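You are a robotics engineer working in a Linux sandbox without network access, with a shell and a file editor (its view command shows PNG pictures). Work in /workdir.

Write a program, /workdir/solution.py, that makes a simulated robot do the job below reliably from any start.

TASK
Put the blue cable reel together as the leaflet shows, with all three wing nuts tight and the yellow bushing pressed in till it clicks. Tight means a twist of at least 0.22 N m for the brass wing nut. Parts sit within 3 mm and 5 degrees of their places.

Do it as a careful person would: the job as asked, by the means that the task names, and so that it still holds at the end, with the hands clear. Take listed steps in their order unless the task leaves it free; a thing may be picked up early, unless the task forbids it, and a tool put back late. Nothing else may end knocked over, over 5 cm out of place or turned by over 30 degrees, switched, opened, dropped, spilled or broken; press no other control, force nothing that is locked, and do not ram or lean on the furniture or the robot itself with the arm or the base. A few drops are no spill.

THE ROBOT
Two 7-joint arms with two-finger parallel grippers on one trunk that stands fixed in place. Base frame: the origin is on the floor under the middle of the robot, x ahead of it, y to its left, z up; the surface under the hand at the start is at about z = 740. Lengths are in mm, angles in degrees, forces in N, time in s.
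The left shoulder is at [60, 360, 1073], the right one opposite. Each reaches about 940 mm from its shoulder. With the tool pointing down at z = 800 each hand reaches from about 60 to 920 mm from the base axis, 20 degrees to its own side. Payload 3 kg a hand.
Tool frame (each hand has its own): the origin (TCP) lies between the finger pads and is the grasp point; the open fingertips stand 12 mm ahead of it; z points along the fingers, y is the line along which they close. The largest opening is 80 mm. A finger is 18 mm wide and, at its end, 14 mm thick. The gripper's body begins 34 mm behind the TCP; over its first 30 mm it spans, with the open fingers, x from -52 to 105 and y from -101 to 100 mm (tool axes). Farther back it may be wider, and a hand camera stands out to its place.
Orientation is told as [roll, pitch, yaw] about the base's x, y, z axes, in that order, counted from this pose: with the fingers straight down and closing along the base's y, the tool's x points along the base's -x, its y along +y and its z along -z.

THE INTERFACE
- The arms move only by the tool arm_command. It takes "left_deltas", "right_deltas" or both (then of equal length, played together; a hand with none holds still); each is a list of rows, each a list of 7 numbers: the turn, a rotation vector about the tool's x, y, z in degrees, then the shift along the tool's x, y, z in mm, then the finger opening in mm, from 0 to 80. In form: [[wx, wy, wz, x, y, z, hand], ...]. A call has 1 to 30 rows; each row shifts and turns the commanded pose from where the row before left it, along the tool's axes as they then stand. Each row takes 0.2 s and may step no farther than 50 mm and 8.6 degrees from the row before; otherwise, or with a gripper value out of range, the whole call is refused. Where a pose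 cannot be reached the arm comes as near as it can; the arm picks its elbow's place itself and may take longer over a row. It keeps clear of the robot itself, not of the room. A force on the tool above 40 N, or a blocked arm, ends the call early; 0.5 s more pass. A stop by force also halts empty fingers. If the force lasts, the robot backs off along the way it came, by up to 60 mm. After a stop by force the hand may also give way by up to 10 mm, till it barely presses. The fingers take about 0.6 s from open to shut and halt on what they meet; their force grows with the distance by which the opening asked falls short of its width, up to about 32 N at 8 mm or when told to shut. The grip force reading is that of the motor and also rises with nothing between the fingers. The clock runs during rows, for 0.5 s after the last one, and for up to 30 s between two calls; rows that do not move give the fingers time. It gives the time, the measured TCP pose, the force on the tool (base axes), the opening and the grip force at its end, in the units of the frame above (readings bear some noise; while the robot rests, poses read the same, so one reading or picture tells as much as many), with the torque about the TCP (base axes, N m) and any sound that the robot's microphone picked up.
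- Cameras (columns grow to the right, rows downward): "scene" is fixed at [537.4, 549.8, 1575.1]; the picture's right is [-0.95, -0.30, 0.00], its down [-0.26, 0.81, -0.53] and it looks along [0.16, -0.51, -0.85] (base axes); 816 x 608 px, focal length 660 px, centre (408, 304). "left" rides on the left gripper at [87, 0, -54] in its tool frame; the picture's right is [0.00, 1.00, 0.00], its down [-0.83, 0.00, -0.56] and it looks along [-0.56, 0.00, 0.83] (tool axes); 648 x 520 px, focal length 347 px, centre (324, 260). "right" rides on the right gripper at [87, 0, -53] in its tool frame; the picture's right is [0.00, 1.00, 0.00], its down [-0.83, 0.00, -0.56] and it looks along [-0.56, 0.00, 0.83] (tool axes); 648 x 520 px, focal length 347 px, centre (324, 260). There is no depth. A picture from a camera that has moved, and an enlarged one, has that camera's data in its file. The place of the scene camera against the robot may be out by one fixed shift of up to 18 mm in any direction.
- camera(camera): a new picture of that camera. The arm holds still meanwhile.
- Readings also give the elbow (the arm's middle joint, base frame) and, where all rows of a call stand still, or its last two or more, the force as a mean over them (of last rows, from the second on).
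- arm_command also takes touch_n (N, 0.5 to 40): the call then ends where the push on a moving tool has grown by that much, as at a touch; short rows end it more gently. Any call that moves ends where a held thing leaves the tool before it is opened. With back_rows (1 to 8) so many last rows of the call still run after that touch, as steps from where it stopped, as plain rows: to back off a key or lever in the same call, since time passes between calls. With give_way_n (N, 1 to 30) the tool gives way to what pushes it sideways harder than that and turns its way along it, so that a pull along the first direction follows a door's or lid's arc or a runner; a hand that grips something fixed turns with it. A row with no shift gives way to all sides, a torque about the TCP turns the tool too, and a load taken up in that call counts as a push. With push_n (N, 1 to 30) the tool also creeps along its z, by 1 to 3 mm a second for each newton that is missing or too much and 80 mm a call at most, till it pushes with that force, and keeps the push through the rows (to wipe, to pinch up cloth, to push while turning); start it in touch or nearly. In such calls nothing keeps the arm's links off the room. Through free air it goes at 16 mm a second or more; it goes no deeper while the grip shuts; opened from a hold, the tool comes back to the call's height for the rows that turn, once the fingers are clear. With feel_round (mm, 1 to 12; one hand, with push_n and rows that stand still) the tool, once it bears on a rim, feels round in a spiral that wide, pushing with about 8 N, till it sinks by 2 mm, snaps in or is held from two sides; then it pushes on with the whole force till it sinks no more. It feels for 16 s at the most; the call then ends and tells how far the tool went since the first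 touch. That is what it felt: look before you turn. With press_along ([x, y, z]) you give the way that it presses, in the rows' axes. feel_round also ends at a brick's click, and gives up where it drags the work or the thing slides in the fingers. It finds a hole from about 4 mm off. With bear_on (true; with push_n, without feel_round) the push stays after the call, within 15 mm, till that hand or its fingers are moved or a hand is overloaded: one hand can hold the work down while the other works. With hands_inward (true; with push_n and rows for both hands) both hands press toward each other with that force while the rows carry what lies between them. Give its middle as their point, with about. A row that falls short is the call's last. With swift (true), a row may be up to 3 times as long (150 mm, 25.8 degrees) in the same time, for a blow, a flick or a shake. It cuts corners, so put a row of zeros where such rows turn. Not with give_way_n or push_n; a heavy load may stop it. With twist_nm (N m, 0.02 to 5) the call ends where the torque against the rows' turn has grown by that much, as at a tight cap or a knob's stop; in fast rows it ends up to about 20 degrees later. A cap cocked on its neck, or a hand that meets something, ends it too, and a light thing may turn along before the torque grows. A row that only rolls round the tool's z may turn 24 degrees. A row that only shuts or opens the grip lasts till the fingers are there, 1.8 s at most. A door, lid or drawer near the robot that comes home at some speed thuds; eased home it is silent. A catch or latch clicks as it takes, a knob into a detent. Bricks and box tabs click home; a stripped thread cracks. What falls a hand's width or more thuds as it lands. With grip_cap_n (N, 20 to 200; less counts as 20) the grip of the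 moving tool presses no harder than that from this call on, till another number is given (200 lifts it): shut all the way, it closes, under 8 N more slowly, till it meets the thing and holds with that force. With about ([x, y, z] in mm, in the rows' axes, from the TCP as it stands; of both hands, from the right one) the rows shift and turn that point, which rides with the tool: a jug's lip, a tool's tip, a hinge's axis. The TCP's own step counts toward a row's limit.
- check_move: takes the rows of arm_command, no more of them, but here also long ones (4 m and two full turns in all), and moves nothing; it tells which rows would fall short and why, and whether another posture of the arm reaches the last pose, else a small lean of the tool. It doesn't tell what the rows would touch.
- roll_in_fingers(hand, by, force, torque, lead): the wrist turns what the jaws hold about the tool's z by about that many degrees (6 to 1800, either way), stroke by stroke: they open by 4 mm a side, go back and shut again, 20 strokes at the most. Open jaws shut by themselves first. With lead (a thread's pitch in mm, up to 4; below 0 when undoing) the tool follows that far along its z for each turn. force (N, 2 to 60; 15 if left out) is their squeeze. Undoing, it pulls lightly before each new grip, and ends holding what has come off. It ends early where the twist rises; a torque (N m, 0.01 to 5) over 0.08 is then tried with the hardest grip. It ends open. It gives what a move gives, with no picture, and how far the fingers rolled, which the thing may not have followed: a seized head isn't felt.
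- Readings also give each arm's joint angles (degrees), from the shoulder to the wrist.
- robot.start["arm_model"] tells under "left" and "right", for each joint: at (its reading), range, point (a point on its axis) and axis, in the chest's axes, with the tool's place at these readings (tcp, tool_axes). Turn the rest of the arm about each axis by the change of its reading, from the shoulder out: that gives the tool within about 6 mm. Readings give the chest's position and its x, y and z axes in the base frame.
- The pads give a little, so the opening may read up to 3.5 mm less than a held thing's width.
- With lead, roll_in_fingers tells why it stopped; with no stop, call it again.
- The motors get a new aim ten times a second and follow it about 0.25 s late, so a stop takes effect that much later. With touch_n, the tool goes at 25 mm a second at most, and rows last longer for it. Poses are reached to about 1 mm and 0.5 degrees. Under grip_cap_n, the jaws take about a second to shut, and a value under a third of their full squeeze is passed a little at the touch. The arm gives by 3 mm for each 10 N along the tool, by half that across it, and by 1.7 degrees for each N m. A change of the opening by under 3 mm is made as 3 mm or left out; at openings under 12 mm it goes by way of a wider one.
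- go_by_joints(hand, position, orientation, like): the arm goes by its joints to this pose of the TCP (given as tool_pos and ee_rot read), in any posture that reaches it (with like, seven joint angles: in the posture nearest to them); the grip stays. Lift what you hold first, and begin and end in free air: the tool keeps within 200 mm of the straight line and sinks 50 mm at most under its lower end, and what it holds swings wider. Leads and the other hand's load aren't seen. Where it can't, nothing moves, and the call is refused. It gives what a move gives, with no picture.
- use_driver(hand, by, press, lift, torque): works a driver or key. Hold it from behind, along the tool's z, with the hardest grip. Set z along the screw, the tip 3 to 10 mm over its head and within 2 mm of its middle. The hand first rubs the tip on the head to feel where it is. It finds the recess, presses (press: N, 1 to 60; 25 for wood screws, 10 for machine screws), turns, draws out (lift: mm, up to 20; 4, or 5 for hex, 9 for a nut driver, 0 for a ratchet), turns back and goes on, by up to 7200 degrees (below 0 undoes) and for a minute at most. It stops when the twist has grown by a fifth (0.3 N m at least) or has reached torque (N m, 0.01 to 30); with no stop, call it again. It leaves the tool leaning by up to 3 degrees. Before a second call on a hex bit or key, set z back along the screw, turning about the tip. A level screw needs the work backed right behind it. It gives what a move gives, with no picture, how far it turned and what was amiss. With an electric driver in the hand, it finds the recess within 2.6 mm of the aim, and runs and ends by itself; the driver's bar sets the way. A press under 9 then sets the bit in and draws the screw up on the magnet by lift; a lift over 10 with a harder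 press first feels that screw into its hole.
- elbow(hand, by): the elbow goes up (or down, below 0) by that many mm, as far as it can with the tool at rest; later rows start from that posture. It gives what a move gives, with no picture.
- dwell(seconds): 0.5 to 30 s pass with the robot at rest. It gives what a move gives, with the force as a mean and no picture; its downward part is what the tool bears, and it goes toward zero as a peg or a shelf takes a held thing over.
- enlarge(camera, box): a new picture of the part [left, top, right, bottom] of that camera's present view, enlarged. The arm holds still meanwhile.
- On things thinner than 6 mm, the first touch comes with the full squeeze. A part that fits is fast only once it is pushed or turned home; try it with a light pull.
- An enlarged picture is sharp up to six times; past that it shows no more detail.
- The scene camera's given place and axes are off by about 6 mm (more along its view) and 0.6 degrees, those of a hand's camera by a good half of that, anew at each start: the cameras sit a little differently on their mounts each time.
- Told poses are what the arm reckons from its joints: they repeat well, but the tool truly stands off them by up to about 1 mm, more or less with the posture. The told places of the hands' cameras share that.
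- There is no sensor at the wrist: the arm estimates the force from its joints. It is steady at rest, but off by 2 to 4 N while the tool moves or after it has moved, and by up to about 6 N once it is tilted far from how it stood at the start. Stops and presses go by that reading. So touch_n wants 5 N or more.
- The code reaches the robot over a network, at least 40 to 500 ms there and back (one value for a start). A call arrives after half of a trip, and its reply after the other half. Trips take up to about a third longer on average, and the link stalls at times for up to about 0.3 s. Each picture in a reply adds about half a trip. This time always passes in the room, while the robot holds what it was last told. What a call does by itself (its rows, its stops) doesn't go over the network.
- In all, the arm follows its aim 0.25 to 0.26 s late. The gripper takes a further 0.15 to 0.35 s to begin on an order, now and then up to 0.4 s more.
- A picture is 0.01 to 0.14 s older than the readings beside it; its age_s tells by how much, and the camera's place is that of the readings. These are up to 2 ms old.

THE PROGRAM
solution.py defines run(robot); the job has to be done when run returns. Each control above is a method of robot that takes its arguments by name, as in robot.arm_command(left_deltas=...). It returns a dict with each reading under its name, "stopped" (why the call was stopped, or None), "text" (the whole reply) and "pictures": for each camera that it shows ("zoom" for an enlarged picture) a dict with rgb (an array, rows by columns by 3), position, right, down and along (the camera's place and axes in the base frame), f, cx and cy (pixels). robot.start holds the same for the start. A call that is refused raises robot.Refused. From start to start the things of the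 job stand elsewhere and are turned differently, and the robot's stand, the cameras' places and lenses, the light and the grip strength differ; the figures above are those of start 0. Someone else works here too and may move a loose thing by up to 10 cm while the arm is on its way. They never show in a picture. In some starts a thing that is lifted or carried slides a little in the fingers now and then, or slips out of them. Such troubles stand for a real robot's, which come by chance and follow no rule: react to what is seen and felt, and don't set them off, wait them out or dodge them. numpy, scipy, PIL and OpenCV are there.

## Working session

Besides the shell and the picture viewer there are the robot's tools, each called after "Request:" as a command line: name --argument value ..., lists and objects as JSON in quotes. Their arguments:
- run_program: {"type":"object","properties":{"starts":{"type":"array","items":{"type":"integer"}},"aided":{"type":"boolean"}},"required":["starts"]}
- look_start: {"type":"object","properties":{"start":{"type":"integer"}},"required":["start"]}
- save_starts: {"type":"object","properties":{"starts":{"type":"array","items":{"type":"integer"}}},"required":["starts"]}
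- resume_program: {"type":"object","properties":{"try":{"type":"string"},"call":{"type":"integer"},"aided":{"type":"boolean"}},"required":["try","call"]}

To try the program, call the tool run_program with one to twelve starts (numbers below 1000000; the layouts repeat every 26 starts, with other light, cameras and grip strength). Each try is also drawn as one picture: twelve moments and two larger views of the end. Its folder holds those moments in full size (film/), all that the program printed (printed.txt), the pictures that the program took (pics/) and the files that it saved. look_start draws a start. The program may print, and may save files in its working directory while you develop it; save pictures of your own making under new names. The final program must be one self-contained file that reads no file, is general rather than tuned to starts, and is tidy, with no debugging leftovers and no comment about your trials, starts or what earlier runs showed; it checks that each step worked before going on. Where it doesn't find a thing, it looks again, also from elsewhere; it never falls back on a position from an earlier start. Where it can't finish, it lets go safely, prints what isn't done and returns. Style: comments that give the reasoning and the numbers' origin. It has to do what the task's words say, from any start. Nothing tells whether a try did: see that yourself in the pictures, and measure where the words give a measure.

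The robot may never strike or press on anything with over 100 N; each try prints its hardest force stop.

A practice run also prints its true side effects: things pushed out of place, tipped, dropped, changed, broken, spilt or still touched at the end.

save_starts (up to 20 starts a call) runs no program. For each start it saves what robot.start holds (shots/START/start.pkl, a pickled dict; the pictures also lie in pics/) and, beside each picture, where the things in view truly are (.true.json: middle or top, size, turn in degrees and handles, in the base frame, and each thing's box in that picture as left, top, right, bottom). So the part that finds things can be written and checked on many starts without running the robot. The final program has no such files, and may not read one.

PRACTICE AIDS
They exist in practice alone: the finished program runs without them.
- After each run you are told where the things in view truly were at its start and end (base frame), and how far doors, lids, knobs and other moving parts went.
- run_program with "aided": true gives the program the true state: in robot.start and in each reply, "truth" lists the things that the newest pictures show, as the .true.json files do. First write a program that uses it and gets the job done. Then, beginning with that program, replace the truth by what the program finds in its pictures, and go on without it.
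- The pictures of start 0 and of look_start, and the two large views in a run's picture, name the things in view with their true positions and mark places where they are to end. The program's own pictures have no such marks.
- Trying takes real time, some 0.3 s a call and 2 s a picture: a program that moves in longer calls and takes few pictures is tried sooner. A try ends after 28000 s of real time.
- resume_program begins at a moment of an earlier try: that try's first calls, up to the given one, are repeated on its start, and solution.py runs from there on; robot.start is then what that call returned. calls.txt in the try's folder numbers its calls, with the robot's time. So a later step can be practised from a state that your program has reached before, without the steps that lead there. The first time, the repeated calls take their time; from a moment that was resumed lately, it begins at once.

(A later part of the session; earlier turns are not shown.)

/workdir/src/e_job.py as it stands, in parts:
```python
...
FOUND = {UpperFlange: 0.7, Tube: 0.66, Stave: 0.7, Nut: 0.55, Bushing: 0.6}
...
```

Request:
run_program --starts '[137,138,139,140,141,142,156,157,158,159,160,161]' --aided true

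```text
start 137: the program ran to its end; ended at 1277 s after 651 calls; force stops 0; side effects: none; picture: runs/060_start137/film.png
truly, at the start (base frame, mm): lower reel flange middle [747.0, 7.0, 801.0], turned -86.0 degrees; barrel stave middle [734.0, 346.0, 795.0], turned -60.0 degrees; barrel stave middle [789.0, 377.0, 795.0], turned -60.0 degrees; barrel stave middle [844.0, 409.0, 795.0], turned -60.0 degrees; barrel stave middle [786.0, 256.0, 795.0], turned -60.0 degrees; barrel stave middle [841.0, 287.0, 795.0], turned -60.0 degrees; barrel stave middle [895.0, 318.0, 795.0], turned -60.0 degrees; axle tube middle [631.0, 178.0, 785.0], turned -69.0 degrees; upper reel flange middle [790.0, -327.0, 755.0], turned -88.0 degrees; axle bushing middle [617.0, -209.0, 751.0], turned -93.0 degrees; brass wing nut middle [580.0, 312.0, 749.0], turned -87.0 degrees; brass wing nut middle [586.0, 241.0, 749.0], turned -75.0 degrees; brass wing nut middle [585.0, -271.0, 749.0], turned -87.0 degrees; stave comb middle [816.0, 333.0, 752.0], turned -60.0 degrees
truly, at the end (base frame, mm): lower reel flange middle [688.0, 40.0, 801.0], turned -93.0 degrees; barrel stave middle [720.0, -19.0, 795.0], turned -152.0 degrees; barrel stave middle [756.0, 38.0, 795.0], turned -93.0 degrees; barrel stave middle [652.0, -16.0, 795.0], turned 148.0 degrees; axle tube middle [689.0, 40.0, 802.0], turned -102.0 degrees; upper reel flange middle [689.0, 40.0, 851.0], turned -93.0 degrees; axle bushing middle [689.0, 40.0, 866.0], turned 78.0 degrees; brass wing nut middle [643.0, 70.0, 860.0], turned -147.0 degrees; brass wing nut middle [736.0, 65.0, 860.0], turned -147.0 degrees; brass wing nut middle [686.0, -13.0, 860.0], turned -4.0 degrees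; stave comb middle [816.0, 333.0, 752.0], turned -60.0 degrees
DROP 241 bring<start_nut [ 649.7 -183.7  892.9]
astray 241 fit_nut the wing nut goes astray
DROP 414 bring<start_nut [594.  191.5 891.1]
astray 414 fit_nut the wing nut goes astray
DROP 499 bring<start_nut [601.6 199.9 889.7]
astray 499 fit_nut the wing nut goes astray
astray 578 fit_bushing the bushing goes astray
DROP 602 bring<insert [682.4 -98.3 910. ]
astray 602 fit_bushing the bushing goes astray
The reel is together.

start 138: the program ran to its end; ended at 1046 s after 468 calls; force stops 0; side effects: none; picture: runs/060_start138/film.png
truly, at the start (base frame, mm): lower reel flange middle [728.0, 27.0, 801.0], turned -81.0 degrees; barrel stave middle [710.0, 368.0, 795.0], turned -81.0 degrees; barrel stave middle [773.0, 377.0, 795.0], turned -81.0 degrees; barrel stave middle [835.0, 386.0, 795.0], turned -81.0 degrees; barrel stave middle [726.0, 265.0, 795.0], turned -81.0 degrees; barrel stave middle [788.0, 274.0, 795.0], turned -81.0 degrees; barrel stave middle [850.0, 284.0, 795.0], turned -81.0 degrees; axle tube middle [626.0, 206.0, 785.0], turned -92.0 degrees; upper reel flange middle [801.0, -282.0, 755.0], turned -80.0 degrees; axle bushing middle [622.0, -195.0, 751.0], turned -105.0 degrees; brass wing nut middle [634.0, 291.0, 749.0], turned -109.0 degrees; brass wing nut middle [632.0, 371.0, 749.0], turned -77.0 degrees; brass wing nut middle [615.0, -267.0, 749.0], turned -59.0 degrees; stave comb middle [782.0, 326.0, 752.0], turned -81.0 degrees
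truly, at the end (base frame, mm): lower reel flange middle [618.0, -84.0, 801.0], turned -91.0 degrees; barrel stave middle [584.0, -142.0, 795.0], turned 149.0 degrees; barrel stave middle [551.0, -83.0, 796.0], turned 89.0 degrees; barrel stave middle [651.0, -144.0, 795.0], turned -151.0 degrees; axle tube middle [617.0, -85.0, 802.0], turned -124.0 degrees; upper reel flange middle [619.0, -86.0, 851.0], turned -91.0 degrees; axle bushing middle [619.0, -220.0, 751.0], turned -98.0 degrees; brass wing nut middle [659.0, 218.0, 749.0], turned -109.0 degrees; brass wing nut middle [632.0, 371.0, 749.0], turned -77.0 degrees; brass wing nut middle [616.0, -138.0, 860.0], turned 33.0 degrees; stave comb middle [782.0, 326.0, 752.0], turned -81.0 degrees
DROP 241 bring<start_nut [ 658.8 -163.2  896.9]
astray 241 fit_nut the wing nut goes astray
DROP 385 bring<start_nut [659.6 218.6 890.9]
astray 385 fit_nut the wing nut goes astray
stuck 424 fit_nut no way to grip the wing nut
stuck 438 recover lost sight of the reel
stuck 452 recover lost sight of the reel
stuck 466 recover lost sight of the reel
Stopped: lost sight of the reel. Not fitted: wing nut, wing nut, bushing.

start 139: the program ran to its end; ended at 2131 s after 887 calls; force stops 0; side effects: none; picture: runs/060_start139/film.png
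truly, at the start (base frame, mm): lower reel flange middle [739.0, 19.0, 801.0], turned -79.0 degrees; barrel stave middle [754.0, 396.0, 795.0], turned -110.0 degrees; barrel stave middle [813.0, 374.0, 795.0], turned -110.0 degrees; barrel stave middle [872.0, 353.0, 795.0], turned -110.0 degrees; barrel stave middle [718.0, 298.0, 795.0], turned -110.0 degrees; barrel stave middle [777.0, 277.0, 795.0], turned -110.0 degrees; barrel stave middle [836.0, 255.0, 795.0], turned -110.0 degrees; axle tube middle [632.0, 200.0, 785.0], turned -104.0 degrees; upper reel flange middle [801.0, -316.0, 755.0], turned -70.0 degrees; axle bushing middle [587.0, -186.0, 751.0], turned -93.0 degrees; brass wing nut middle [570.0, 207.0, 749.0], turned -81.0 degrees; brass wing nut middle [566.0, 357.0, 749.0], turned -113.0 degrees; brass wing nut middle [607.0, -275.0, 749.0], turned -119.0 degrees; stave comb middle [796.0, 325.0, 752.0], turned -110.0 degrees
truly, at the end (base frame, mm): lower reel flange middle [712.0, -8.0, 801.0], turned -91.0 degrees; barrel stave middle [679.0, 50.0, 795.0], turned 30.0 degrees; barrel stave middle [678.0, -66.0, 795.0], turned 150.0 degrees; barrel stave middle [644.0, -7.0, 795.0], turned 90.0 degrees; barrel stave middle [745.0, -67.0, 795.0], turned -150.0 degrees; barrel stave middle [745.0, 51.0, 795.0], turned -30.0 degrees; axle tube middle [712.0, -8.0, 802.0], turned -135.0 degrees; upper reel flange middle [713.0, -8.0, 851.0], turned -91.0 degrees; axle bushing middle [607.0, -197.0, 751.0], turned -92.0 degrees; brass wing nut middle [759.0, 18.0, 860.0], turned -169.0 degrees; brass wing nut middle [635.0, 62.0, 860.0], turned 29.0 degrees; brass wing nut middle [711.0, -62.0, 860.0], turned -158.0 degrees; stave comb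 middle [796.0, 325.0, 752.0], turned -110.0 degrees
DROP 241 bring<start_nut [ 648.2 -168.9  892.8]
astray 241 fit_nut the wing nut goes astray
DROP 354 bring<start_nut [726.3 211.6 898.4]
astray 354 fit_nut the wing nut goes astray
DROP 444 bring<start_nut [637.6 158.  888. ]
astray 444 fit_nut the wing nut goes astray
DROP 525 look_round<find_again [651.5 138.4 970.4]
stuck 687 fit_nut lost the wing nut
stuck 754 recover lost the wing nut
stuck 818 recover lost the wing nut
stuck 885 recover lost the wing nut
Stopped: lost the wing nut. Not fitted: wing nut, bushing.

start 140: the program ran to its end; ended at 2089 s after 906 calls; force stops 2, the hardest at 40 N; side effects: none; picture: runs/060_start140/film.png
truly, at the start (base frame, mm): lower reel flange middle [709.0, -21.0, 801.0], turned -89.0 degrees; barrel stave middle [722.0, 313.0, 795.0], turned -92.0 degrees; barrel stave middle [785.0, 311.0, 795.0], turned -92.0 degrees; barrel stave middle [848.0, 309.0, 795.0], turned -92.0 degrees; barrel stave middle [719.0, 209.0, 795.0], turned -92.0 degrees; barrel stave middle [782.0, 207.0, 795.0], turned -92.0 degrees; barrel stave middle [845.0, 205.0, 795.0], turned -92.0 degrees; axle tube middle [619.0, 165.0, 785.0], turned -96.0 degrees; upper reel flange middle [789.0, -318.0, 755.0], turned -93.0 degrees; axle bushing middle [603.0, -197.0, 751.0], turned -90.0 degrees; brass wing nut middle [593.0, 293.0, 749.0], turned -86.0 degrees; brass wing nut middle [654.0, 297.0, 749.0], turned -62.0 degrees; brass wing nut middle [581.0, -272.0, 749.0], turned -91.0 degrees; stave comb middle [785.0, 259.0, 752.0], turned -92.0 degrees
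truly, at the end (base frame, mm): lower reel flange middle [688.0, -65.0, 801.0], turned -90.0 degrees; barrel stave middle [654.0, -124.0, 795.0], turned 151.0 degrees; barrel stave middle [621.0, -66.0, 795.0], turned 91.0 degrees; barrel stave middle [722.0, -123.0, 795.0], turned -150.0 degrees; upper reel flange middle [687.0, -66.0, 851.0], turned -91.0 degrees; axle bushing middle [603.0, -197.0, 751.0], turned -90.0 degrees; brass wing nut middle [626.0, 155.0, 746.0], turned -36.0 degrees; brass wing nut middle [688.0, -119.0, 860.0], turned -135.0 degrees; stave comb middle [672.0, 261.0, 752.0], turned -100.0 degrees
DROP 229 bring<start_nut [ 754.9 -182.7  901.4]
astray 229 fit_nut the wing nut goes astray
astray 361 fit_nut the wing nut goes astray
DROP 476 bring<start_nut [777.7 185.4 900.6]
astray 476 fit_nut the wing nut goes astray
astray 558 fit_nut the wing nut goes astray
astray 580 fit_nut the wing nut goes astray
astray 605 fit_nut the wing nut goes astray
astray 627 fit_nut the wing nut goes astray
astray 649 fit_nut the wing nut goes astray
astray 674 fit_nut the wing nut goes astray
astray 696 fit_nut the wing nut goes astray
astray 721 fit_nut the wing nut goes astray
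astray 743 fit_nut the wing nut goes astray
astray 765 fit_nut the wing nut goes astray
astray 790 fit_nut the wing nut goes astray
astray 812 fit_nut the wing nut goes astray
astray 834 fit_nut the wing nut goes astray
astray 859 fit_nut the wing nut goes astray
astray 881 fit_nut the wing nut goes astray
astray 903 fit_nut the wing nut goes astray
Stopped: the wing nut goes astray. Not fitted: wing nut, bushing.

start 141: the program ran to its end; ended at 2131 s after 975 calls; force stops 5, the hardest at 44 N; side effects: none; picture: runs/060_start141/film.png
truly, at the start (base frame, mm): lower reel flange middle [751.0, 31.0, 801.0], turned -90.0 degrees; barrel stave middle [725.0, 339.0, 795.0], turned -76.0 degrees; barrel stave middle [786.0, 354.0, 795.0], turned -76.0 degrees; barrel stave middle [847.0, 370.0, 795.0], turned -76.0 degrees; barrel stave middle [751.0, 238.0, 795.0], turned -76.0 degrees; barrel stave middle [812.0, 253.0, 795.0], turned -76.0 degrees; barrel stave middle [873.0, 269.0, 795.0], turned -76.0 degrees; axle tube middle [628.0, 188.0, 785.0], turned -68.0 degrees; upper reel flange middle [807.0, -347.0, 755.0], turned -107.0 degrees; axle bushing middle [576.0, -205.0, 751.0], turned -89.0 degrees; brass wing nut middle [581.0, 245.0, 749.0], turned -122.0 degrees; brass wing nut middle [612.0, 386.0, 749.0], turned -89.0 degrees; brass wing nut middle [622.0, -289.0, 749.0], turned -83.0 degrees; stave comb middle [800.0, 304.0, 752.0], turned -76.0 degrees
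truly, at the end (base frame, mm): lower reel flange middle [686.0, -47.0, 801.0], turned -91.0 degrees; barrel stave middle [620.0, -46.0, 796.0], turned 89.0 degrees; barrel stave middle [652.0, -105.0, 795.0], turned 150.0 degrees; barrel stave middle [654.0, 12.0, 795.0], turned 29.0 degrees; barrel stave middle [719.0, -106.0, 795.0], turned -151.0 degrees; axle tube middle [686.0, -47.0, 802.0], turned -70.0 degrees; upper reel flange middle [687.0, -48.0, 851.0], turned -91.0 degrees; axle bushing middle [576.0, -205.0, 751.0], turned -89.0 degrees; brass wing nut middle [643.0, 278.0, 747.0], turned -151.0 degrees; brass wing nut middle [612.0, 386.0, 749.0], turned -89.0 degrees; brass wing nut middle [685.0, -101.0, 860.0], turned -148.0 degrees; stave comb middle [800.0, 304.0, 752.0], turned -76.0 degrees
DROP 149 carry<bring [753.1 128.3 870.5]
astray 149 fit_stave the stave goes astray
DROP 309 bring<start_nut [ 659.8 -111.2  900. ]
astray 309 fit_nut the wing nut goes astray
DROP 453 bring<start_nut [720.1 164.2 899.2]
astray 453 fit_nut the wing nut goes astray
stuck 658 fit_nut no way to grip the wing nut
stuck 764 fit_nut no way to grip the wing nut
stuck 868 fit_nut no way to grip the wing nut
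stuck 973 fit_nut no way to grip the wing nut
Stopped: no way to grip the wing nut. Not fitted: wing nut, wing nut, bushing.

start 142: the program ran to its end; ended at 2958 s after 1434 calls; force stops 0; side effects: none; picture: runs/060_start142/film.png
truly, at the start (base frame, mm): lower reel flange middle [730.0, 21.0, 801.0], turned -103.0 degrees; barrel stave middle [686.0, 389.0, 795.0], turned -91.0 degrees; barrel stave middle [749.0, 388.0, 795.0], turned -91.0 degrees; barrel stave middle [812.0, 387.0, 795.0], turned -91.0 degrees; barrel stave middle [684.0, 285.0, 795.0], turned -91.0 degrees; barrel stave middle [747.0, 284.0, 795.0], turned -91.0 degrees; barrel stave middle [810.0, 283.0, 795.0], turned -91.0 degrees; axle tube middle [596.0, 228.0, 785.0], turned -102.0 degrees; upper reel flange middle [762.0, -345.0, 755.0], turned -91.0 degrees; axle bushing middle [707.0, -168.0, 751.0], turned -87.0 degrees; brass wing nut middle [668.0, 198.0, 749.0], turned -98.0 degrees; brass wing nut middle [568.0, 309.0, 749.0], turned -99.0 degrees; brass wing nut middle [573.0, -266.0, 749.0], turned -74.0 degrees
truly, at the end (base frame, mm): lower reel flange middle [697.0, 27.0, 801.0], turned 87.0 degrees; barrel stave middle [728.0, -32.0, 795.0], turned -152.0 degrees; barrel stave middle [630.0, 31.0, 795.0], turned 88.0 degrees; barrel stave middle [661.0, -29.0, 795.0], turned 147.0 degrees; axle tube middle [697.0, 28.0, 802.0], turned 70.0 degrees; upper reel flange middle [698.0, 27.0, 851.0], turned 87.0 degrees; axle bushing middle [702.0, -188.0, 751.0], turned -138.0 degrees; brass wing nut middle [742.0, -2.0, 860.0], turned 122.0 degrees; brass wing nut middle [586.0, 270.0, 749.0], turned 0.0 degrees; brass wing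 nut middle [700.0, 81.0, 860.0], turned -141.0 degrees; stave comb middle [749.0, 339.0, 752.0], turned -92.0 degrees
astray 228 fit_upper_flange the upper flange goes astray
DROP 277 bring<start_nut [ 718.3 -137.8  900.3]
astray 277 fit_nut the wing nut goes astray
DROP 412 bring<start_nut [691.2 157.  894.7]
astray 412 fit_nut the wing nut goes astray
DROP 497 look_at_reel<start_nut [655.7  49.5 977.6]
astray 497 fit_nut the wing nut goes astray
DROP 649 bring<start_nut [647.  197.8 887.3]
astray 649 fit_nut the wing nut goes astray
astray 749 fit_nut the wing nut goes astray
astray 800 fit_nut the wing nut goes astray
astray 855 fit_nut the wing nut goes astray
astray 906 fit_nut the wing nut goes astray
astray 957 fit_nut the wing nut goes astray
astray 1011 fit_nut the wing nut goes astray
astray 1062 fit_nut the wing nut goes astray
astray 1113 fit_nut the wing nut goes astray
astray 1168 fit_nut the wing nut goes astray
astray 1219 fit_nut the wing nut goes astray
astray 1270 fit_nut the wing nut goes astray
astray 1324 fit_nut the wing nut goes astray
astray 1375 fit_nut the wing nut goes astray
astray 1426 fit_nut the wing nut goes astray
Stopped: the wing nut goes astray. Not fitted: wing nut, bushing.

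start 156: the program ran to its end; ended at 1549 s after 741 calls; force stops 0; side effects: none; picture: runs/060_start156/film.png
truly, at the start (base frame, mm): lower reel flange middle [765.0, 8.0, 801.0], turned -101.0 degrees; barrel stave middle [699.0, 344.0, 795.0], turned -73.0 degrees; barrel stave middle [759.0, 362.0, 795.0], turned -73.0 degrees; barrel stave middle [819.0, 380.0, 795.0], turned -73.0 degrees; barrel stave middle [729.0, 244.0, 795.0], turned -73.0 degrees; barrel stave middle [789.0, 262.0, 795.0], turned -73.0 degrees; barrel stave middle [849.0, 281.0, 795.0], turned -73.0 degrees; axle tube middle [620.0, 215.0, 785.0], turned -95.0 degrees; upper reel flange middle [829.0, -283.0, 755.0], turned -84.0 degrees; axle bushing middle [652.0, -250.0, 751.0], turned -75.0 degrees; brass wing nut middle [578.0, 243.0, 749.0], turned -91.0 degrees; brass wing nut middle [566.0, 371.0, 749.0], turned -105.0 degrees; brass wing nut middle [647.0, -346.0, 749.0], turned -108.0 degrees; stave comb middle [775.0, 312.0, 752.0], turned -73.0 degrees
truly, at the end (base frame, mm): lower reel flange middle [676.0, 30.0, 801.0], turned -90.0 degrees; barrel stave middle [642.0, -28.0, 795.0], turned 150.0 degrees; barrel stave middle [609.0, 30.0, 795.0], turned 91.0 degrees; barrel stave middle [642.0, 88.0, 795.0], turned 31.0 degrees; barrel stave middle [709.0, 89.0, 795.0], turned -30.0 degrees; barrel stave middle [710.0, -28.0, 795.0], turned -150.0 degrees; axle tube middle [676.0, 30.0, 802.0], turned -96.0 degrees; upper reel flange middle [676.0, 31.0, 851.0], turned -91.0 degrees; axle bushing middle [676.0, 31.0, 866.0], turned -29.0 degrees; brass wing nut middle [723.0, 57.0, 860.0], turned 35.0 degrees; brass wing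 nut middle [629.0, 57.0, 860.0], turned -144.0 degrees; brass wing nut middle [675.0, -24.0, 860.0], turned -143.0 degrees; stave comb middle [775.0, 312.0, 752.0], turned -73.0 degrees
DROP 258 carry<bring [ 754.5 -193.3  872.8]
astray 258 fit_nut the wing nut goes astray
DROP 398 bring<start_nut [683.8 211.1 896.1]
astray 398 fit_nut the wing nut goes astray
DROP 524 bring<start_nut [742.4 140.1 889.4]
astray 524 fit_nut the wing nut goes astray
DROP 664 bring<insert [ 645.  -208.8  899.1]
astray 664 fit_bushing the bushing goes astray
The reel is together.

start 157: the program ran to its end; ended at 1514 s after 746 calls; force stops 0; side effects: none; picture: runs/060_start157/film.png
truly, at the start (base frame, mm): lower reel flange middle [788.0, 23.0, 801.0], turned -102.0 degrees; barrel stave middle [721.0, 380.0, 795.0], turned -90.0 degrees; barrel stave middle [784.0, 380.0, 795.0], turned -90.0 degrees; barrel stave middle [847.0, 381.0, 795.0], turned -90.0 degrees; barrel stave middle [721.0, 276.0, 795.0], turned -90.0 degrees; barrel stave middle [784.0, 276.0, 795.0], turned -90.0 degrees; barrel stave middle [847.0, 277.0, 795.0], turned -90.0 degrees; axle tube middle [586.0, 104.0, 785.0], turned -72.0 degrees; upper reel flange middle [820.0, -292.0, 755.0], turned -90.0 degrees; axle bushing middle [654.0, -192.0, 751.0], turned -116.0 degrees; brass wing nut middle [568.0, 273.0, 749.0], turned -126.0 degrees; brass wing nut middle [590.0, 345.0, 749.0], turned -87.0 degrees; brass wing nut middle [556.0, -160.0, 749.0], turned -87.0 degrees
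truly, at the end (base frame, mm): lower reel flange middle [670.0, 78.0, 801.0], turned -91.0 degrees; axle tube middle [670.0, 79.0, 802.0], turned -72.0 degrees; upper reel flange middle [669.0, 77.0, 851.0], turned -91.0 degrees; axle bushing middle [669.0, 77.0, 866.0], turned -71.0 degrees; brass wing nut middle [717.0, 104.0, 860.0], turned -146.0 degrees; brass wing nut middle [624.0, 106.0, 860.0], turned -138.0 degrees; brass wing nut middle [669.0, 24.0, 860.0], turned -145.0 degrees; stave comb middle [785.0, 328.0, 752.0], turned -90.0 degrees
DROP 247 bring<start_nut [581.5 -85.8 888.4]
astray 247 fit_nut the wing nut goes astray
stuck 261 fit_nut no way to grip the wing nut
astray 403 fit_nut the wing nut goes astray
DROP 571 bring<start_nut [772.1 173.2 887.5]
astray 571 fit_nut the wing nut goes astray
DROP 660 bring<insert [ 781.9 -129.8  898.5]
astray 660 fit_bushing the bushing goes astray
The reel is together.

start 158: the program ran to its end; ended at 2179 s after 1120 calls; force stops 3, the hardest at 40 N; side effects: none; picture: runs/060_start158/film.png
truly, at the start (base frame, mm): lower reel flange middle [725.0, 18.0, 801.0], turned -98.0 degrees; barrel stave middle [733.0, 374.0, 795.0], turned -70.0 degrees; barrel stave middle [792.0, 396.0, 795.0], turned -70.0 degrees; barrel stave middle [851.0, 418.0, 795.0], turned -70.0 degrees; barrel stave middle [770.0, 276.0, 795.0], turned -70.0 degrees; barrel stave middle [829.0, 298.0, 795.0], turned -70.0 degrees; barrel stave middle [888.0, 320.0, 795.0], turned -70.0 degrees; axle tube middle [642.0, 225.0, 785.0], turned -107.0 degrees; upper reel flange middle [824.0, -306.0, 755.0], turned -80.0 degrees; axle bushing middle [600.0, -175.0, 751.0], turned -75.0 degrees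; brass wing nut middle [653.0, 289.0, 749.0], turned -73.0 degrees; brass wing nut middle [599.0, 307.0, 749.0], turned -105.0 degrees; brass wing nut middle [644.0, -234.0, 749.0], turned -109.0 degrees
truly, at the end (base frame, mm): lower reel flange middle [671.0, 55.0, 801.0], turned -90.0 degrees; barrel stave middle [706.0, -2.0, 795.0], turned -149.0 degrees; axle tube middle [671.0, 55.0, 802.0], turned -106.0 degrees; upper reel flange middle [670.0, 54.0, 851.0], turned -90.0 degrees; axle bushing middle [600.0, -175.0, 751.0], turned -75.0 degrees; brass wing nut middle [641.0, 488.0, 746.0], turned -130.0 degrees; brass wing nut middle [671.0, 1.0, 860.0], turned 35.0 degrees; stave comb middle [767.0, 418.0, 752.0], turned -84.0 degrees
astray 215 fit_upper_flange the upper flange goes astray
DROP 264 bring<start_nut [ 708.6 -126.6  887.9]
astray 264 fit_nut the wing nut goes astray
DROP 406 bring<start_nut [721.7 168.8 896.3]
astray 406 fit_nut the wing nut goes astray
DROP 430 bring<start_nut [634.4 178.  894.7]
astray 430 fit_nut the wing nut goes astray
stuck 671 fit_nut no way to grip the wing nut
astray 724 fit_nut the wing nut goes astray
astray 748 fit_nut the wing nut goes astray
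astray 775 fit_nut the wing nut goes astray
astray 799 fit_nut the wing nut goes astray
astray 822 fit_nut the wing nut goes astray
astray 848 fit_nut the wing nut goes astray
astray 872 fit_nut the wing nut goes astray
astray 896 fit_nut the wing nut goes astray
astray 923 fit_nut the wing nut goes astray
astray 947 fit_nut the wing nut goes astray
astray 970 fit_nut the wing nut goes astray
astray 998 fit_nut the wing nut goes astray
astray 1021 fit_nut the wing nut goes astray
astray 1044 fit_nut the wing nut goes astray
astray 1117 fit_nut the wing nut goes astray
Stopped: the wing nut goes astray. Not fitted: wing nut, bushing.

start 159: the program ran to its end; ended at 1374 s after 572 calls; force stops 0; side effects: none; picture: runs/060_start159/film.png
truly, at the start (base frame, mm): lower reel flange middle [710.0, 10.0, 801.0], turned -108.0 degrees; barrel stave middle [732.0, 370.0, 795.0], turned -107.0 degrees; barrel stave middle [793.0, 352.0, 795.0], turned -107.0 degrees; barrel stave middle [853.0, 334.0, 795.0], turned -107.0 degrees; barrel stave middle [702.0, 271.0, 795.0], turned -107.0 degrees; barrel stave middle [762.0, 253.0, 795.0], turned -107.0 degrees; barrel stave middle [823.0, 234.0, 795.0], turned -107.0 degrees; axle tube middle [601.0, 231.0, 785.0], turned -94.0 degrees; upper reel flange middle [812.0, -316.0, 755.0], turned -83.0 degrees; axle bushing middle [576.0, -189.0, 751.0], turned -75.0 degrees; brass wing nut middle [567.0, 290.0, 749.0], turned -72.0 degrees; brass wing nut middle [593.0, 365.0, 749.0], turned -80.0 degrees; brass wing nut middle [610.0, -319.0, 749.0], turned -129.0 degrees; stave comb middle [779.0, 302.0, 752.0], turned -107.0 degrees
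truly, at the end (base frame, mm): lower reel flange middle [669.0, 84.0, 801.0], turned -90.0 degrees; barrel stave middle [635.0, 26.0, 795.0], turned 149.0 degrees; barrel stave middle [601.0, 83.0, 795.0], turned 90.0 degrees; barrel stave middle [702.0, 25.0, 795.0], turned -151.0 degrees; axle tube middle [669.0, 84.0, 802.0], turned -98.0 degrees; upper reel flange middle [670.0, 84.0, 851.0], turned -90.0 degrees; axle bushing middle [670.0, 84.0, 866.0], turned -49.0 degrees; brass wing nut middle [716.0, 111.0, 860.0], turned -142.0 degrees; brass wing nut middle [622.0, 111.0, 860.0], turned -143.0 degrees; brass wing nut middle [669.0, 30.0, 860.0], turned -158.0 degrees; stave comb middle [779.0, 302.0, 752.0], turned -107.0 degrees
DROP 229 bring<start_nut [ 619.3 -186.3  894.9]
astray 229 fit_nut the wing nut goes astray
DROP 321 carry<bring [635.6 229.5 777. ]
astray 321 fit_nut the wing nut goes astray
DROP 407 bring<start_nut [677.6 121.8 893.3]
astray 407 fit_nut the wing nut goes astray
DROP 496 bring<insert [ 709.  -138.2  899.6]
astray 496 fit_bushing the bushing goes astray
The reel is together.

start 160: the program ran to its end; ended at 384 s after 126 calls; force stops 0; side effects: none; picture: runs/060_start160/film.png
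truly, at the start (base frame, mm): lower reel flange middle [724.0, 18.0, 801.0], turned -106.0 degrees; barrel stave middle [723.0, 373.0, 795.0], turned -88.0 degrees; barrel stave middle [786.0, 376.0, 795.0], turned -88.0 degrees; barrel stave middle [849.0, 378.0, 795.0], turned -88.0 degrees; barrel stave middle [728.0, 269.0, 795.0], turned -88.0 degrees; barrel stave middle [791.0, 272.0, 795.0], turned -88.0 degrees; barrel stave middle [854.0, 274.0, 795.0], turned -88.0 degrees; axle tube middle [596.0, 207.0, 785.0], turned -86.0 degrees; upper reel flange middle [783.0, -286.0, 755.0], turned -89.0 degrees; axle bushing middle [594.0, -177.0, 751.0], turned -65.0 degrees; brass wing nut middle [645.0, 218.0, 749.0], turned -120.0 degrees; brass wing nut middle [638.0, 282.0, 749.0], turned -72.0 degrees; brass wing nut middle [622.0, -308.0, 749.0], turned -111.0 degrees
truly, at the end (base frame, mm): lower reel flange middle [714.0, -6.0, 801.0], turned -108.0 degrees; barrel stave middle [723.0, 373.0, 795.0], turned -88.0 degrees; barrel stave middle [786.0, 376.0, 795.0], turned -88.0 degrees; barrel stave middle [849.0, 378.0, 795.0], turned -88.0 degrees; barrel stave middle [728.0, 269.0, 795.0], turned -88.0 degrees; barrel stave middle [791.0, 272.0, 795.0], turned -88.0 degrees; barrel stave middle [854.0, 274.0, 795.0], turned -88.0 degrees; axle tube middle [792.0, 209.0, 756.0], turned -89.0 degrees; upper reel flange middle [783.0, -286.0, 755.0], turned -89.0 degrees; axle bushing middle [594.0, -177.0, 751.0], turned -65.0 degrees; brass wing nut middle [645.0, 218.0, 749.0], turned -120.0 degrees; brass wing nut middle [638.0, 282.0, 749.0], turned -72.0 degrees; brass wing nut middle [622.0, -308.0, 749.0], turned -111.0 degrees; stave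 comb middle [790.0, 324.0, 752.0], turned -88.0 degrees
DROP 63 carry<bring [743.5  89.1 865.6]
astray 63 fit_tube the axle tube goes astray
stuck 91 fit_tube no way to grip the axle tube
stuck 102 fit_tube no way to grip the axle tube
stuck 113 fit_tube no way to grip the axle tube
stuck 124 fit_tube no way to grip the axle tube
Stopped: no way to grip the axle tube. Not fitted: axle tube, stave, stave, stave, stave, stave, stave, upper flange, wing nut, wing nut, wing nut, bushing.

start 161: the program ran to its end; ended at 1674 s after 724 calls; force stops 0; side effects: none; picture: runs/060_start161/film.png
truly, at the start (base frame, mm): lower reel flange middle [729.0, 15.0, 801.0], turned -104.0 degrees; barrel stave middle [788.0, 400.0, 795.0], turned -124.0 degrees; barrel stave middle [840.0, 365.0, 795.0], turned -124.0 degrees; barrel stave middle [893.0, 329.0, 795.0], turned -124.0 degrees; barrel stave middle [730.0, 314.0, 795.0], turned -124.0 degrees; barrel stave middle [782.0, 278.0, 795.0], turned -124.0 degrees; barrel stave middle [834.0, 243.0, 795.0], turned -124.0 degrees; axle tube middle [597.0, 211.0, 785.0], turned -109.0 degrees; upper reel flange middle [798.0, -290.0, 755.0], turned -91.0 degrees; axle bushing middle [608.0, -175.0, 751.0], turned -80.0 degrees; brass wing nut middle [576.0, 270.0, 749.0], turned -87.0 degrees; brass wing nut middle [570.0, 382.0, 749.0], turned -122.0 degrees; brass wing nut middle [573.0, -303.0, 749.0], turned -96.0 degrees; stave comb middle [812.0, 321.0, 752.0], turned -124.0 degrees
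truly, at the end (base frame, mm): lower reel flange middle [669.0, 79.0, 801.0], turned -90.0 degrees; barrel stave middle [636.0, 137.0, 795.0], turned 30.0 degrees; barrel stave middle [602.0, 78.0, 795.0], turned 91.0 degrees; barrel stave middle [737.0, 80.0, 795.0], turned -89.0 degrees; barrel stave middle [702.0, 138.0, 795.0], turned -29.0 degrees; axle tube middle [669.0, 79.0, 802.0], turned -109.0 degrees; upper reel flange middle [670.0, 78.0, 851.0], turned -90.0 degrees; axle bushing middle [670.0, 78.0, 866.0], turned -46.0 degrees; brass wing nut middle [622.0, 106.0, 860.0], turned -148.0 degrees; brass wing nut middle [716.0, 106.0, 860.0], turned -145.0 degrees; brass wing nut middle [669.0, 25.0, 860.0], turned -143.0 degrees; stave comb middle [812.0, 321.0, 752.0], turned -124.0 degrees
DROP 259 bring<start_nut [ 664.4 -145.3  894.7]
astray 259 fit_nut the wing nut goes astray
DROP 404 bring<start_nut [597.9 229.5 893.1]
astray 404 fit_nut the wing nut goes astray
DROP 494 bring<start_nut [617.3 227.9 900.5]
astray 494 fit_nut the wing nut goes astray
DROP 621 bring<insert [ 681.1 -156.4  908.1]
astray 621 fit_bushing the bushing goes astray
The reel is together.
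```

```bash
cd /workdir; cat > dev/story.sh <<'E'
#!/bin/bash
# story.sh RUN_startK FROM [TO]: events of a log
awk -v a=$2 -v b=${3:-99999} '/^[0-9]+ /{n=$1} n>=a&&n<=b{print n": "$0}' /workdir/runs/$1*/log.txt | grep -E "SLID|FORCED|FOUND|STUCK|ASTRAY|HOLD|thud|limit|(drag|sweep)_free.*(touch|limit)" | sed -E 's/; the commanded.*//; s/ f \[[^]]*\]//; s/ q7.* r[0-9]+//; s/stops so far: [0-9]+, the hardest at [0-9]+ N//; s/wing nut/nut/; s/the nut goes astray//; s/\.[0-9]+( |\]|$)/\1/g; s/\. / /g; s/  */ /g; s/line \[.fit_[a-z]*., /[/; s/ERR \[[^]]*\] y\S+//; s/'"'"'//g' | cut -c1-${W:-150}
E
chmod +x dev/story.sh; for k in 138 139 140; do echo "## $k"; dev/story.sh 060_start$k 380 | head -36; done
```

```text
## 138
384: FORCED [659 218 874] y70 t0 far 159
385: 385 l bring<start_nut [659 218 890] y-109 l0 m0 w 44 g 0 heard: thud
385: !! ASTRAY fit_nut [659 218 875 ] y70 t0 [start_nut, bring, _carry2]
393: FOUND nut [678 17 854] y-37 t58 z2 0 xup -0  truetilt 0
403: 403 l drag_free<stand_free [678 12 881] y-74 l0 m0 w 13 g 0 stopped in row 7 (left hand): touch
422: FOUND nut [669 12 847] y-36 t39 z2 -0 xup -0  truetilt 0
424: !! STUCK fit_nut no way to grip the nut [take, stand_free, drag_free]
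431: FOUND nut [662 220 740 ] y-109 t0 z2 1 xup -0  truetilt 0
437: !! STUCK recover lost sight of the reel line [recover, look_at_reel]
445: FOUND nut [660 219 740 ] y-109 t0 z2 1 xup -0  truetilt 0
451: !! STUCK recover lost sight of the reel line [recover, look_at_reel]
459: FOUND nut [660 219 740 ] y-109 t0 z2 1 xup -0  truetilt 0
465: !! STUCK recover lost sight of the reel line [recover, look_at_reel]
## 139
432: HOLD left nut cost 0 w14 lean 0 -> 0 [660 35 851 ] y-169 t0
443: FORCED [637 158 873] y66 t0 far 167
444: 444 l bring<start_nut [637 158 888 ] y-114 l0 m0 w 44 g 0 heard: thud
444: !! ASTRAY fit_nut [637 158 872] y66 t0 [start_nut, bring, _carry2]
452: FOUND nut [687 136 747] y60 t77 z2 0 xup -0  truetilt 89
471: SLID [687 136 747] y60 t77 [704 5 740 ] y26 t0 -> [718 -96 740 ] y30 t0
486: FOUND nut [693 138 748] y-121 t88 z2 -0 xup 0  truetilt 90
501: SLID None [718 -96 740 ] y30 t0 -> [699 -29 740 ] y30 t0
516: SLID [693 138 748] y-121 t88 [699 -29 740 ] y30 t0 -> [716 -94 740 ] y30 t0
522: 522 l drag_free<stand_free [699 134 764] y-59 l0 m0 w 13 g 0 stopped in row 7 (left hand): touch
525: 525 l look_round<find_again [651 138 970] y39 l0 m0 w 80 g 0 heard: thud
531: FOUND nut [745 81 750] y179 t61 z2 -0 xup 0  truetilt 119
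546: SLID None [716 -94 740 ] y30 t0 -> [681 -59 740 ] y30 t0
573: SLID [745 81 750] y179 t61 [681 -59 740 ] y30 t0 -> [ 741 -155 740 ] y30 t0
575: HOLD left nut cost 222 w33 lean 7 -> 79 [666 -90 858 ] y-150 t33
600: FOUND nut [ 567 -194 753] y-71 t83 z2 0 xup 0  truetilt 0
614: SLID None [ 741 -155 740 ] y30 t0 -> [711 -7 740 ] y29 t0
620: 620 r drag_free<stand_free [ 569 -195 775] y59 l24 m0 w 13 g 0 stopped in row 6 (right hand): touch
686: !! STUCK fit_nut lost the nut [take, _find_again, find_again]
753: !! STUCK recover lost the nut line [recover, _find_again, find_again]
817: !! STUCK recover lost the nut line [recover, _find_again, find_again]
884: !! STUCK recover lost the nut line [recover, _find_again, find_again]
## 140
388: FOUND nut [665 259 747] y95 t88 z2 0 xup 0  truetilt 90
394: 394 l drag_free<stand_free [671 259 766] y-60 l0 m0 w 13 g 0 stopped in row 7 (left hand): touch
403: FOUND nut [645 247 740 ] y-18 t0 z2 1 xup 0  truetilt 0
403: HOLD left nut cost 180 w14 lean 0 -> 0 [719 52 851 ] y11 t0
464: HOLD left nut cost 0 w14 lean 0 -> 0 [626 55 851 ] y11 t0
475: FORCED [777 185 885] y-61 t0 far 190
476: 476 l bring<start_nut [777 185 900] y-61 l0 m0 w 44 g 0 heard: thud
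476: !! ASTRAY fit_nut [777 185 885] y-61 t0 [start_nut, bring, _carry2]
484: FOUND nut [764 176 758] y117 t61 z2 -0 xup 0  truetilt 119
503: SLID [764 176 758] y117 t61 [672 27 740 ] y27 t0 -> [676 -41 740 ] y29 t0
518: FOUND nut [631 162 750] y-38 t61 z2 -0 xup 0  truetilt 119
533: SLID None [676 -41 740 ] y29 t0 -> [700 -29 740 ] y29 t0
548: SLID [631 162 750] y-38 t61 [700 -29 740 ] y29 t0 -> [688 -65 740 ] y29 t0
550: HOLD left nut cost 255 w33 lean 16 -> 16 [621 202 753] y-150 t61
558: !! ASTRAY fit_nut [631 162 750] y-38 t61 [take, stand_free, grip]
566: FOUND nut [630 162 750] y-34 t61 z2 -0 xup 0  truetilt 119
572: HOLD left nut cost 255 w33 lean 16 -> 16 [612 217 753] y30 t61
580: !! ASTRAY fit_nut [630 162 750] y-34 t61 [take, stand_free, grip]
588: FOUND nut [631 162 750] y-37 t61 z2 -0 xup 0  truetilt 119
597: HOLD left nut cost 255 w33 lean 16 -> 16 [621 202 753] y-150 t61
605: !! ASTRAY fit_nut [630 161 750] y-37 t61 [take, stand_free, grip]
613: FOUND nut [631 162 750] y-38 t61 z2 -0 xup 0  truetilt 119
619: HOLD left nut cost 255 w33 lean 16 -> 16 [621 202 753] y-150 t61
627: !! ASTRAY fit_nut [632 162 750] y-38 t61 [take, stand_free, grip]
635: FOUND nut [632 162 750] y-38 t61 z2 -0 xup 0  truetilt 119
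641: HOLD left nut cost 255 w33 lean 16 -> 16 [621 202 753] y-150 t61
649: !! ASTRAY fit_nut [631 161 750] y-38 t61 [take, stand_free, grip]
657: FOUND nut [631 162 750] y-38 t61 z2 -0 xup 0  truetilt 119
666: HOLD left nut cost 255 w33 lean 16 -> 16 [621 202 753] y-150 t61
674: !! ASTRAY fit_nut [632 162 750] y-38 t61 [take, stand_free, grip]
682: FOUND nut [631 161 750] y-35 t61 z2 -0 xup 0  truetilt 119
688: HOLD left nut cost 255 w33 lean 16 -> 16 [612 217 753] y30 t61
696: !! ASTRAY fit_nut [630 162 750] y-35 t61 [take, stand_free, grip]
704: FOUND nut [631 162 750] y-35 t61 z2 -0 xup 0  truetilt 119
713: HOLD left nut cost 255 w33 lean 16 -> 16 [621 202 753] y-150 t61
721: !! ASTRAY fit_nut [630 161 750] y-36 t61 [take, stand_free, grip]
```

```bash
cd /workdir; echo "## 141"; dev/story.sh 060_start141 450 700 | head -30;  echo "## 142"; dev/story.sh 060_start142 640 860;  echo "## 158"; dev/story.sh 060_start158 428 760; echo "## 160"; dev/story.sh 060_start160 50 100; echo "## 157"; dev/story.sh 060_start157 245 480
```

```text
## 141
452: FORCED [720 165 883] y59 t0 far 134
453: 453 l bring<start_nut [720 164 899] y-121 l0 m-0 w 44 g 0 heard: thud
453: !! ASTRAY fit_nut [720 164 883] y59 t0 [start_nut, bring, _carry2]
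461: FOUND nut [755 148 748] y62 t84 z2 -0 xup -0  truetilt 90
483: SLID [755 148 748] y62 t84 [687 35 740 ] y32 t0 -> [670 -71 740 ] y29 t0
489: 489 l drag_free<stand_free [762 145 764 ] y-59 l0 m0 w 11 g 0 stopped in row 7 (left hand): touch
499: FOUND nut [694 140 749 ] y-147 t85 z2 -0 xup -0  truetilt 90
514: SLID None [670 -71 740 ] y29 t0 -> [687 -48 740 ] y30 t0
529: SLID [694 140 749 ] y-147 t85 [687 -48 740 ] y30 t0 -> [680 -90 740 ] y30 t0
535: 535 l drag_free<stand_free [698 135 761] y-60 l0 m0 w 14 g 0 stopped in row 7 (left hand): touch
545: FOUND nut [670 158 749] y-149 t82 z2 -0 xup -0  truetilt 90
560: SLID None [680 -90 740 ] y30 t0 -> [687 -47 740 ] y30 t0
575: SLID [670 158 749] y-149 t82 [687 -47 740 ] y30 t0 -> [669 -77 740 ] y30 t0
591: FOUND nut [671 185 747] y30 t80 z2 0 xup 0  truetilt 90
606: SLID None [669 -77 740 ] y30 t0 -> [687 -48 740 ] y29 t0
612: 612 l drag_free<stand_free [674 180 763] y-60 l0 m0 w 13 g 0 stopped in row 7 (left hand): touch
625: FOUND nut [661 206 748] y30 t87 z2 -0 xup 0  truetilt 90
631: 631 l drag_free<stand_free [664 201 761] y-60 l0 m-0 w 14 g 0 stopped in row 7 (left hand): touch
641: FOUND nut [650 233 747] y-150 t81 z2 0 xup -0  truetilt 90
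647: 647 l drag_free<stand_free [653 228 761] y-60 l0 m0 w 14 g 0 stopped in row 7 (left hand): touch
657: FOUND nut [648 263 748 ] y-149 t87 z2 -0 xup -0  truetilt 90
657: !! STUCK fit_nut no way to grip the nut [take]
665: FOUND nut [648 263 747] y30 t83 z2 0 xup 0  truetilt 90
685: FOUND nut [636 289 748] y30 t86 z2 -0 xup 0  truetilt 90
691: 691 l drag_free<stand_free [640 283 762] y-44 l0 m-0 w 14 g 0 stopped in row 7 (left hand): touch
## 142
648: FORCED [646 198 871] y80 t0 far 156
649: 649 l bring<start_nut [647 197 887] y-99 l0 m-0 w 44 g 0 heard: thud
649: !! ASTRAY fit_nut [646 197 871] y80 t0 [start_nut, bring, _carry2]
660: FOUND nut [646 199 740 ] y-99 t0 z2 1 xup -0  truetilt 0
678: SLID [646 199 740 ] y-99 t0 [689 48 740 ] y-31 t0 -> [712 -12 740 ] y-30 t0
678: HOLD left nut cost 0 w14 lean 0 -> 0 [587 225 742] y-60 t0
701: FOUND nut [586 226 740 ] y-60 t0 z2 1 xup 0  truetilt 0
715: SLID None [712 -12 740 ] y-30 t0 -> [699 23 740 ] y-29 t0
715: HOLD left nut cost 0 w14 lean 0 -> 0 [699 77 851 ] y12 t0
748: !! ASTRAY fit_nut [659 21 960 ] y0 t0 [start_nut]
762: FOUND nut [584 270 740 ] y-0 t0 z2 1 xup 0  truetilt 0
766: HOLD left nut cost 0 w14 lean 0 -> 0 [699 77 851 ] y11 t0
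799: !! ASTRAY fit_nut [657 27 959] y0 t0 [start_nut]
813: FOUND nut [585 271 740 ] y-0 t0 z2 1 xup 0  truetilt 0
817: HOLD left nut cost 0 w14 lean 0 -> 0 [698 82 851 ] y11 t0
854: !! ASTRAY fit_nut [660 24 959] y1 t0 [start_nut]
## 158
429: FORCED [633 177 879] y75 t0 far 127
430: 430 l bring<start_nut [634 178 894] y-104 l0 m0 w 44 g 0 heard: thud
430: !! ASTRAY fit_nut [634 177 878] y75 t0 [start_nut, bring, _carry2]
438: FOUND nut [697 299 750] y-10 t61 z2 -0 xup 0  truetilt 119
451: 451 l drag_free<stand_free [699 304 762] y-45 l0 m-0 w 14 g 0 stopped in row 7 (left hand): touch
461: FOUND nut [673 283 748 ] y-38 t89 z2 -0 xup 0  truetilt 90
467: 467 l drag_free<stand_free [678 288 766] y-45 l0 m0 w 13 g 0 stopped in row 6 (left hand): touch
476: FOUND nut [679 289 750] y151 t61 z2 -0 xup 0  truetilt 119
478: HOLD left nut cost 222 w33 lean 7 -> 79 [651 152 857] y30 t33
505: FOUND nut [648 155 851 ] y29 t0 z2 1 xup 0  truetilt 0
505: HOLD left nut cost 0 w14 lean 0 -> 0 [623 81 851 ] y-169 t0
580: 580 l drag_free<stand_free [703 348 763] y-45 l0 m-0 w 13 g 0 stopped in row 7 (left hand): touch
590: FOUND nut [644 362 747] y142 t85 z2 0 xup -0  truetilt 86
596: 596 l drag_free<stand_free [649 368 764 ] y-44 l0 m0 w 13 g 0 stopped in row 7 (left hand): touch
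606: FOUND nut [636 389 747] y-41 t79 z2 0 xup 0  truetilt 86
612: 612 l drag_free<stand_free [641 393 763] y-44 l0 m0 w 13 g 0 stopped in row 7 (left hand): touch
624: FOUND nut [628 414 747] y133 t82 z2 0 xup -0  truetilt 86
630: 630 l drag_free<stand_free [632 419 763] y-44 l0 m-0 w 14 g 0 stopped in row 7 (left hand): touch
640: FOUND nut [629 446 747] y131 t82 z2 0 xup -0  truetilt 86
646: 646 l drag_free<stand_free [633 451 766] y-30 l0 m0 w 13 g 0 stopped in row 7 (left hand): touch
655: FOUND nut [640 458 747] y129 t82 z2 0 xup -0  truetilt 86
662: 662 l drag_free<stand_free [646 465 760] y-29 l0 m0 w 14 g 0 stopped in row 2 (left hand): the force on the tool passed its limit at 40 N (the re
670: FOUND nut [641 462 747] y126 t81 z2 0 xup -0  truetilt 86
670: !! STUCK fit_nut no way to grip the nut [take]
678: FOUND nut [641 462 747] y125 t83 z2 0 xup -0  truetilt 86
700: FOUND nut [615 460 747] y-44 t78 z2 0 xup 0  truetilt 86
706: 706 l drag_free<stand_free [620 465 765] y-29 l0 m-0 w 13 g 0 stopped in row 7 (left hand): touch
707: 707 l drag_free<stand_free [638 465 763] y-29 l0 m-0 w 13 g 0 stopped in row 5 (left hand): the force on the tool passed its limit at 40 N (the r
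715: FOUND nut [621 468 747] y127 t76 z2 0 xup -0  truetilt 78
715: HOLD left nut cost 173 w33 lean 39 -> 38 [717 138 853] y30 t0
724: !! ASTRAY fit_nut [621 468 747] y127 t76 [take, stand_free, grip]
733: FOUND nut [621 468 747] y126 t72 z2 0 xup -0  truetilt 78
739: HOLD left nut cost 158 w33 lean 35 -> 38 [717 138 853] y30 t0
748: !! ASTRAY fit_nut [622 468 747 ] y126 t72 [take, stand_free, grip]
760: FOUND nut [620 468 747] y127 t75 z2 0 xup -0  truetilt 78
## 160
52: HOLD left axle tube cost 0 w32 lean 0 -> 0 [714 -6 757 ] y-17 t0
63: !! ASTRAY fit_tube the axle tube goes astray [743 89 783 ] y-17 t0 [insert, bring, _carry2, carry, go, move]
87: FOUND axle tube [746 207 755 ] y-178 t88 z2 0 xup 1  truetilt 90
91: !! STUCK fit_tube no way to grip the axle tube [take, stand_free, drag_free]
98: FOUND axle tube [838 209 755 ] y1 t89 z2 0 xup 1  truetilt 90
## 157
246: FORCED [581 -85 872] y-87 t0 far 165
247: 247 r bring<start_nut [581 -85 888] y92 l0 m-0 w 44 g 0 heard: thud
247: !! ASTRAY fit_nut [581 -86 873] y-87 t0 [start_nut, bring, _carry2]
255: FOUND nut [606 89 847] y-130 t32 z2 -0 xup 0  truetilt 0
261: !! STUCK fit_nut no way to grip the nut [take, stand_free, drag_free]
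268: FOUND nut [582 -87 740 ] y94 t0 z2 1 xup 0  truetilt 0
288: SLID [582 -87 740 ] y94 t0 [698 30 740 ] y26 t0 -> [736 89 740 ] y28 t0
290: HOLD right nut cost 0 w14 lean 0 -> 0 [ 752 -210 742] y60 t0
312: FOUND nut [ 752 -211 740 ] y-120 t0 z2 1 xup -0  truetilt 0
327: SLID None [736 89 740 ] y28 t0 -> [688 48 740 ] y31 t0
329: HOLD right nut cost 0 w14 lean 0 -> 0 [689 -5 851 ] y-163 t0
391: HOLD left nut cost 0 w14 lean 0 -> 0 [644 78 851 ] y-169 t0
402: FORCED [691 226 874] y53 t0 far 175
403: !! ASTRAY fit_nut [691 225 874] y53 t0 [start_nut, bring, _carry2]
411: FOUND nut [705 196 750] y-67 t61 z2 -0 xup 0  truetilt 119
429: SLID [705 196 750] y-67 t61 [691 50 740 ] y31 t0 -> [669 -35 740 ] y28 t0
434: HOLD left nut cost 270 w33 lean 16 -> 16 [621 232 753] y-150 t61
456: FOUND nut [621 232 750] y-148 t61 z2 -0 xup 0  truetilt 119
471: SLID None [669 -35 740 ] y28 t0 -> [682 5 740 ] y28 t0
473: HOLD left nut cost 222 w33 lean 7 -> 79 [604 67 857] y90 t33
```

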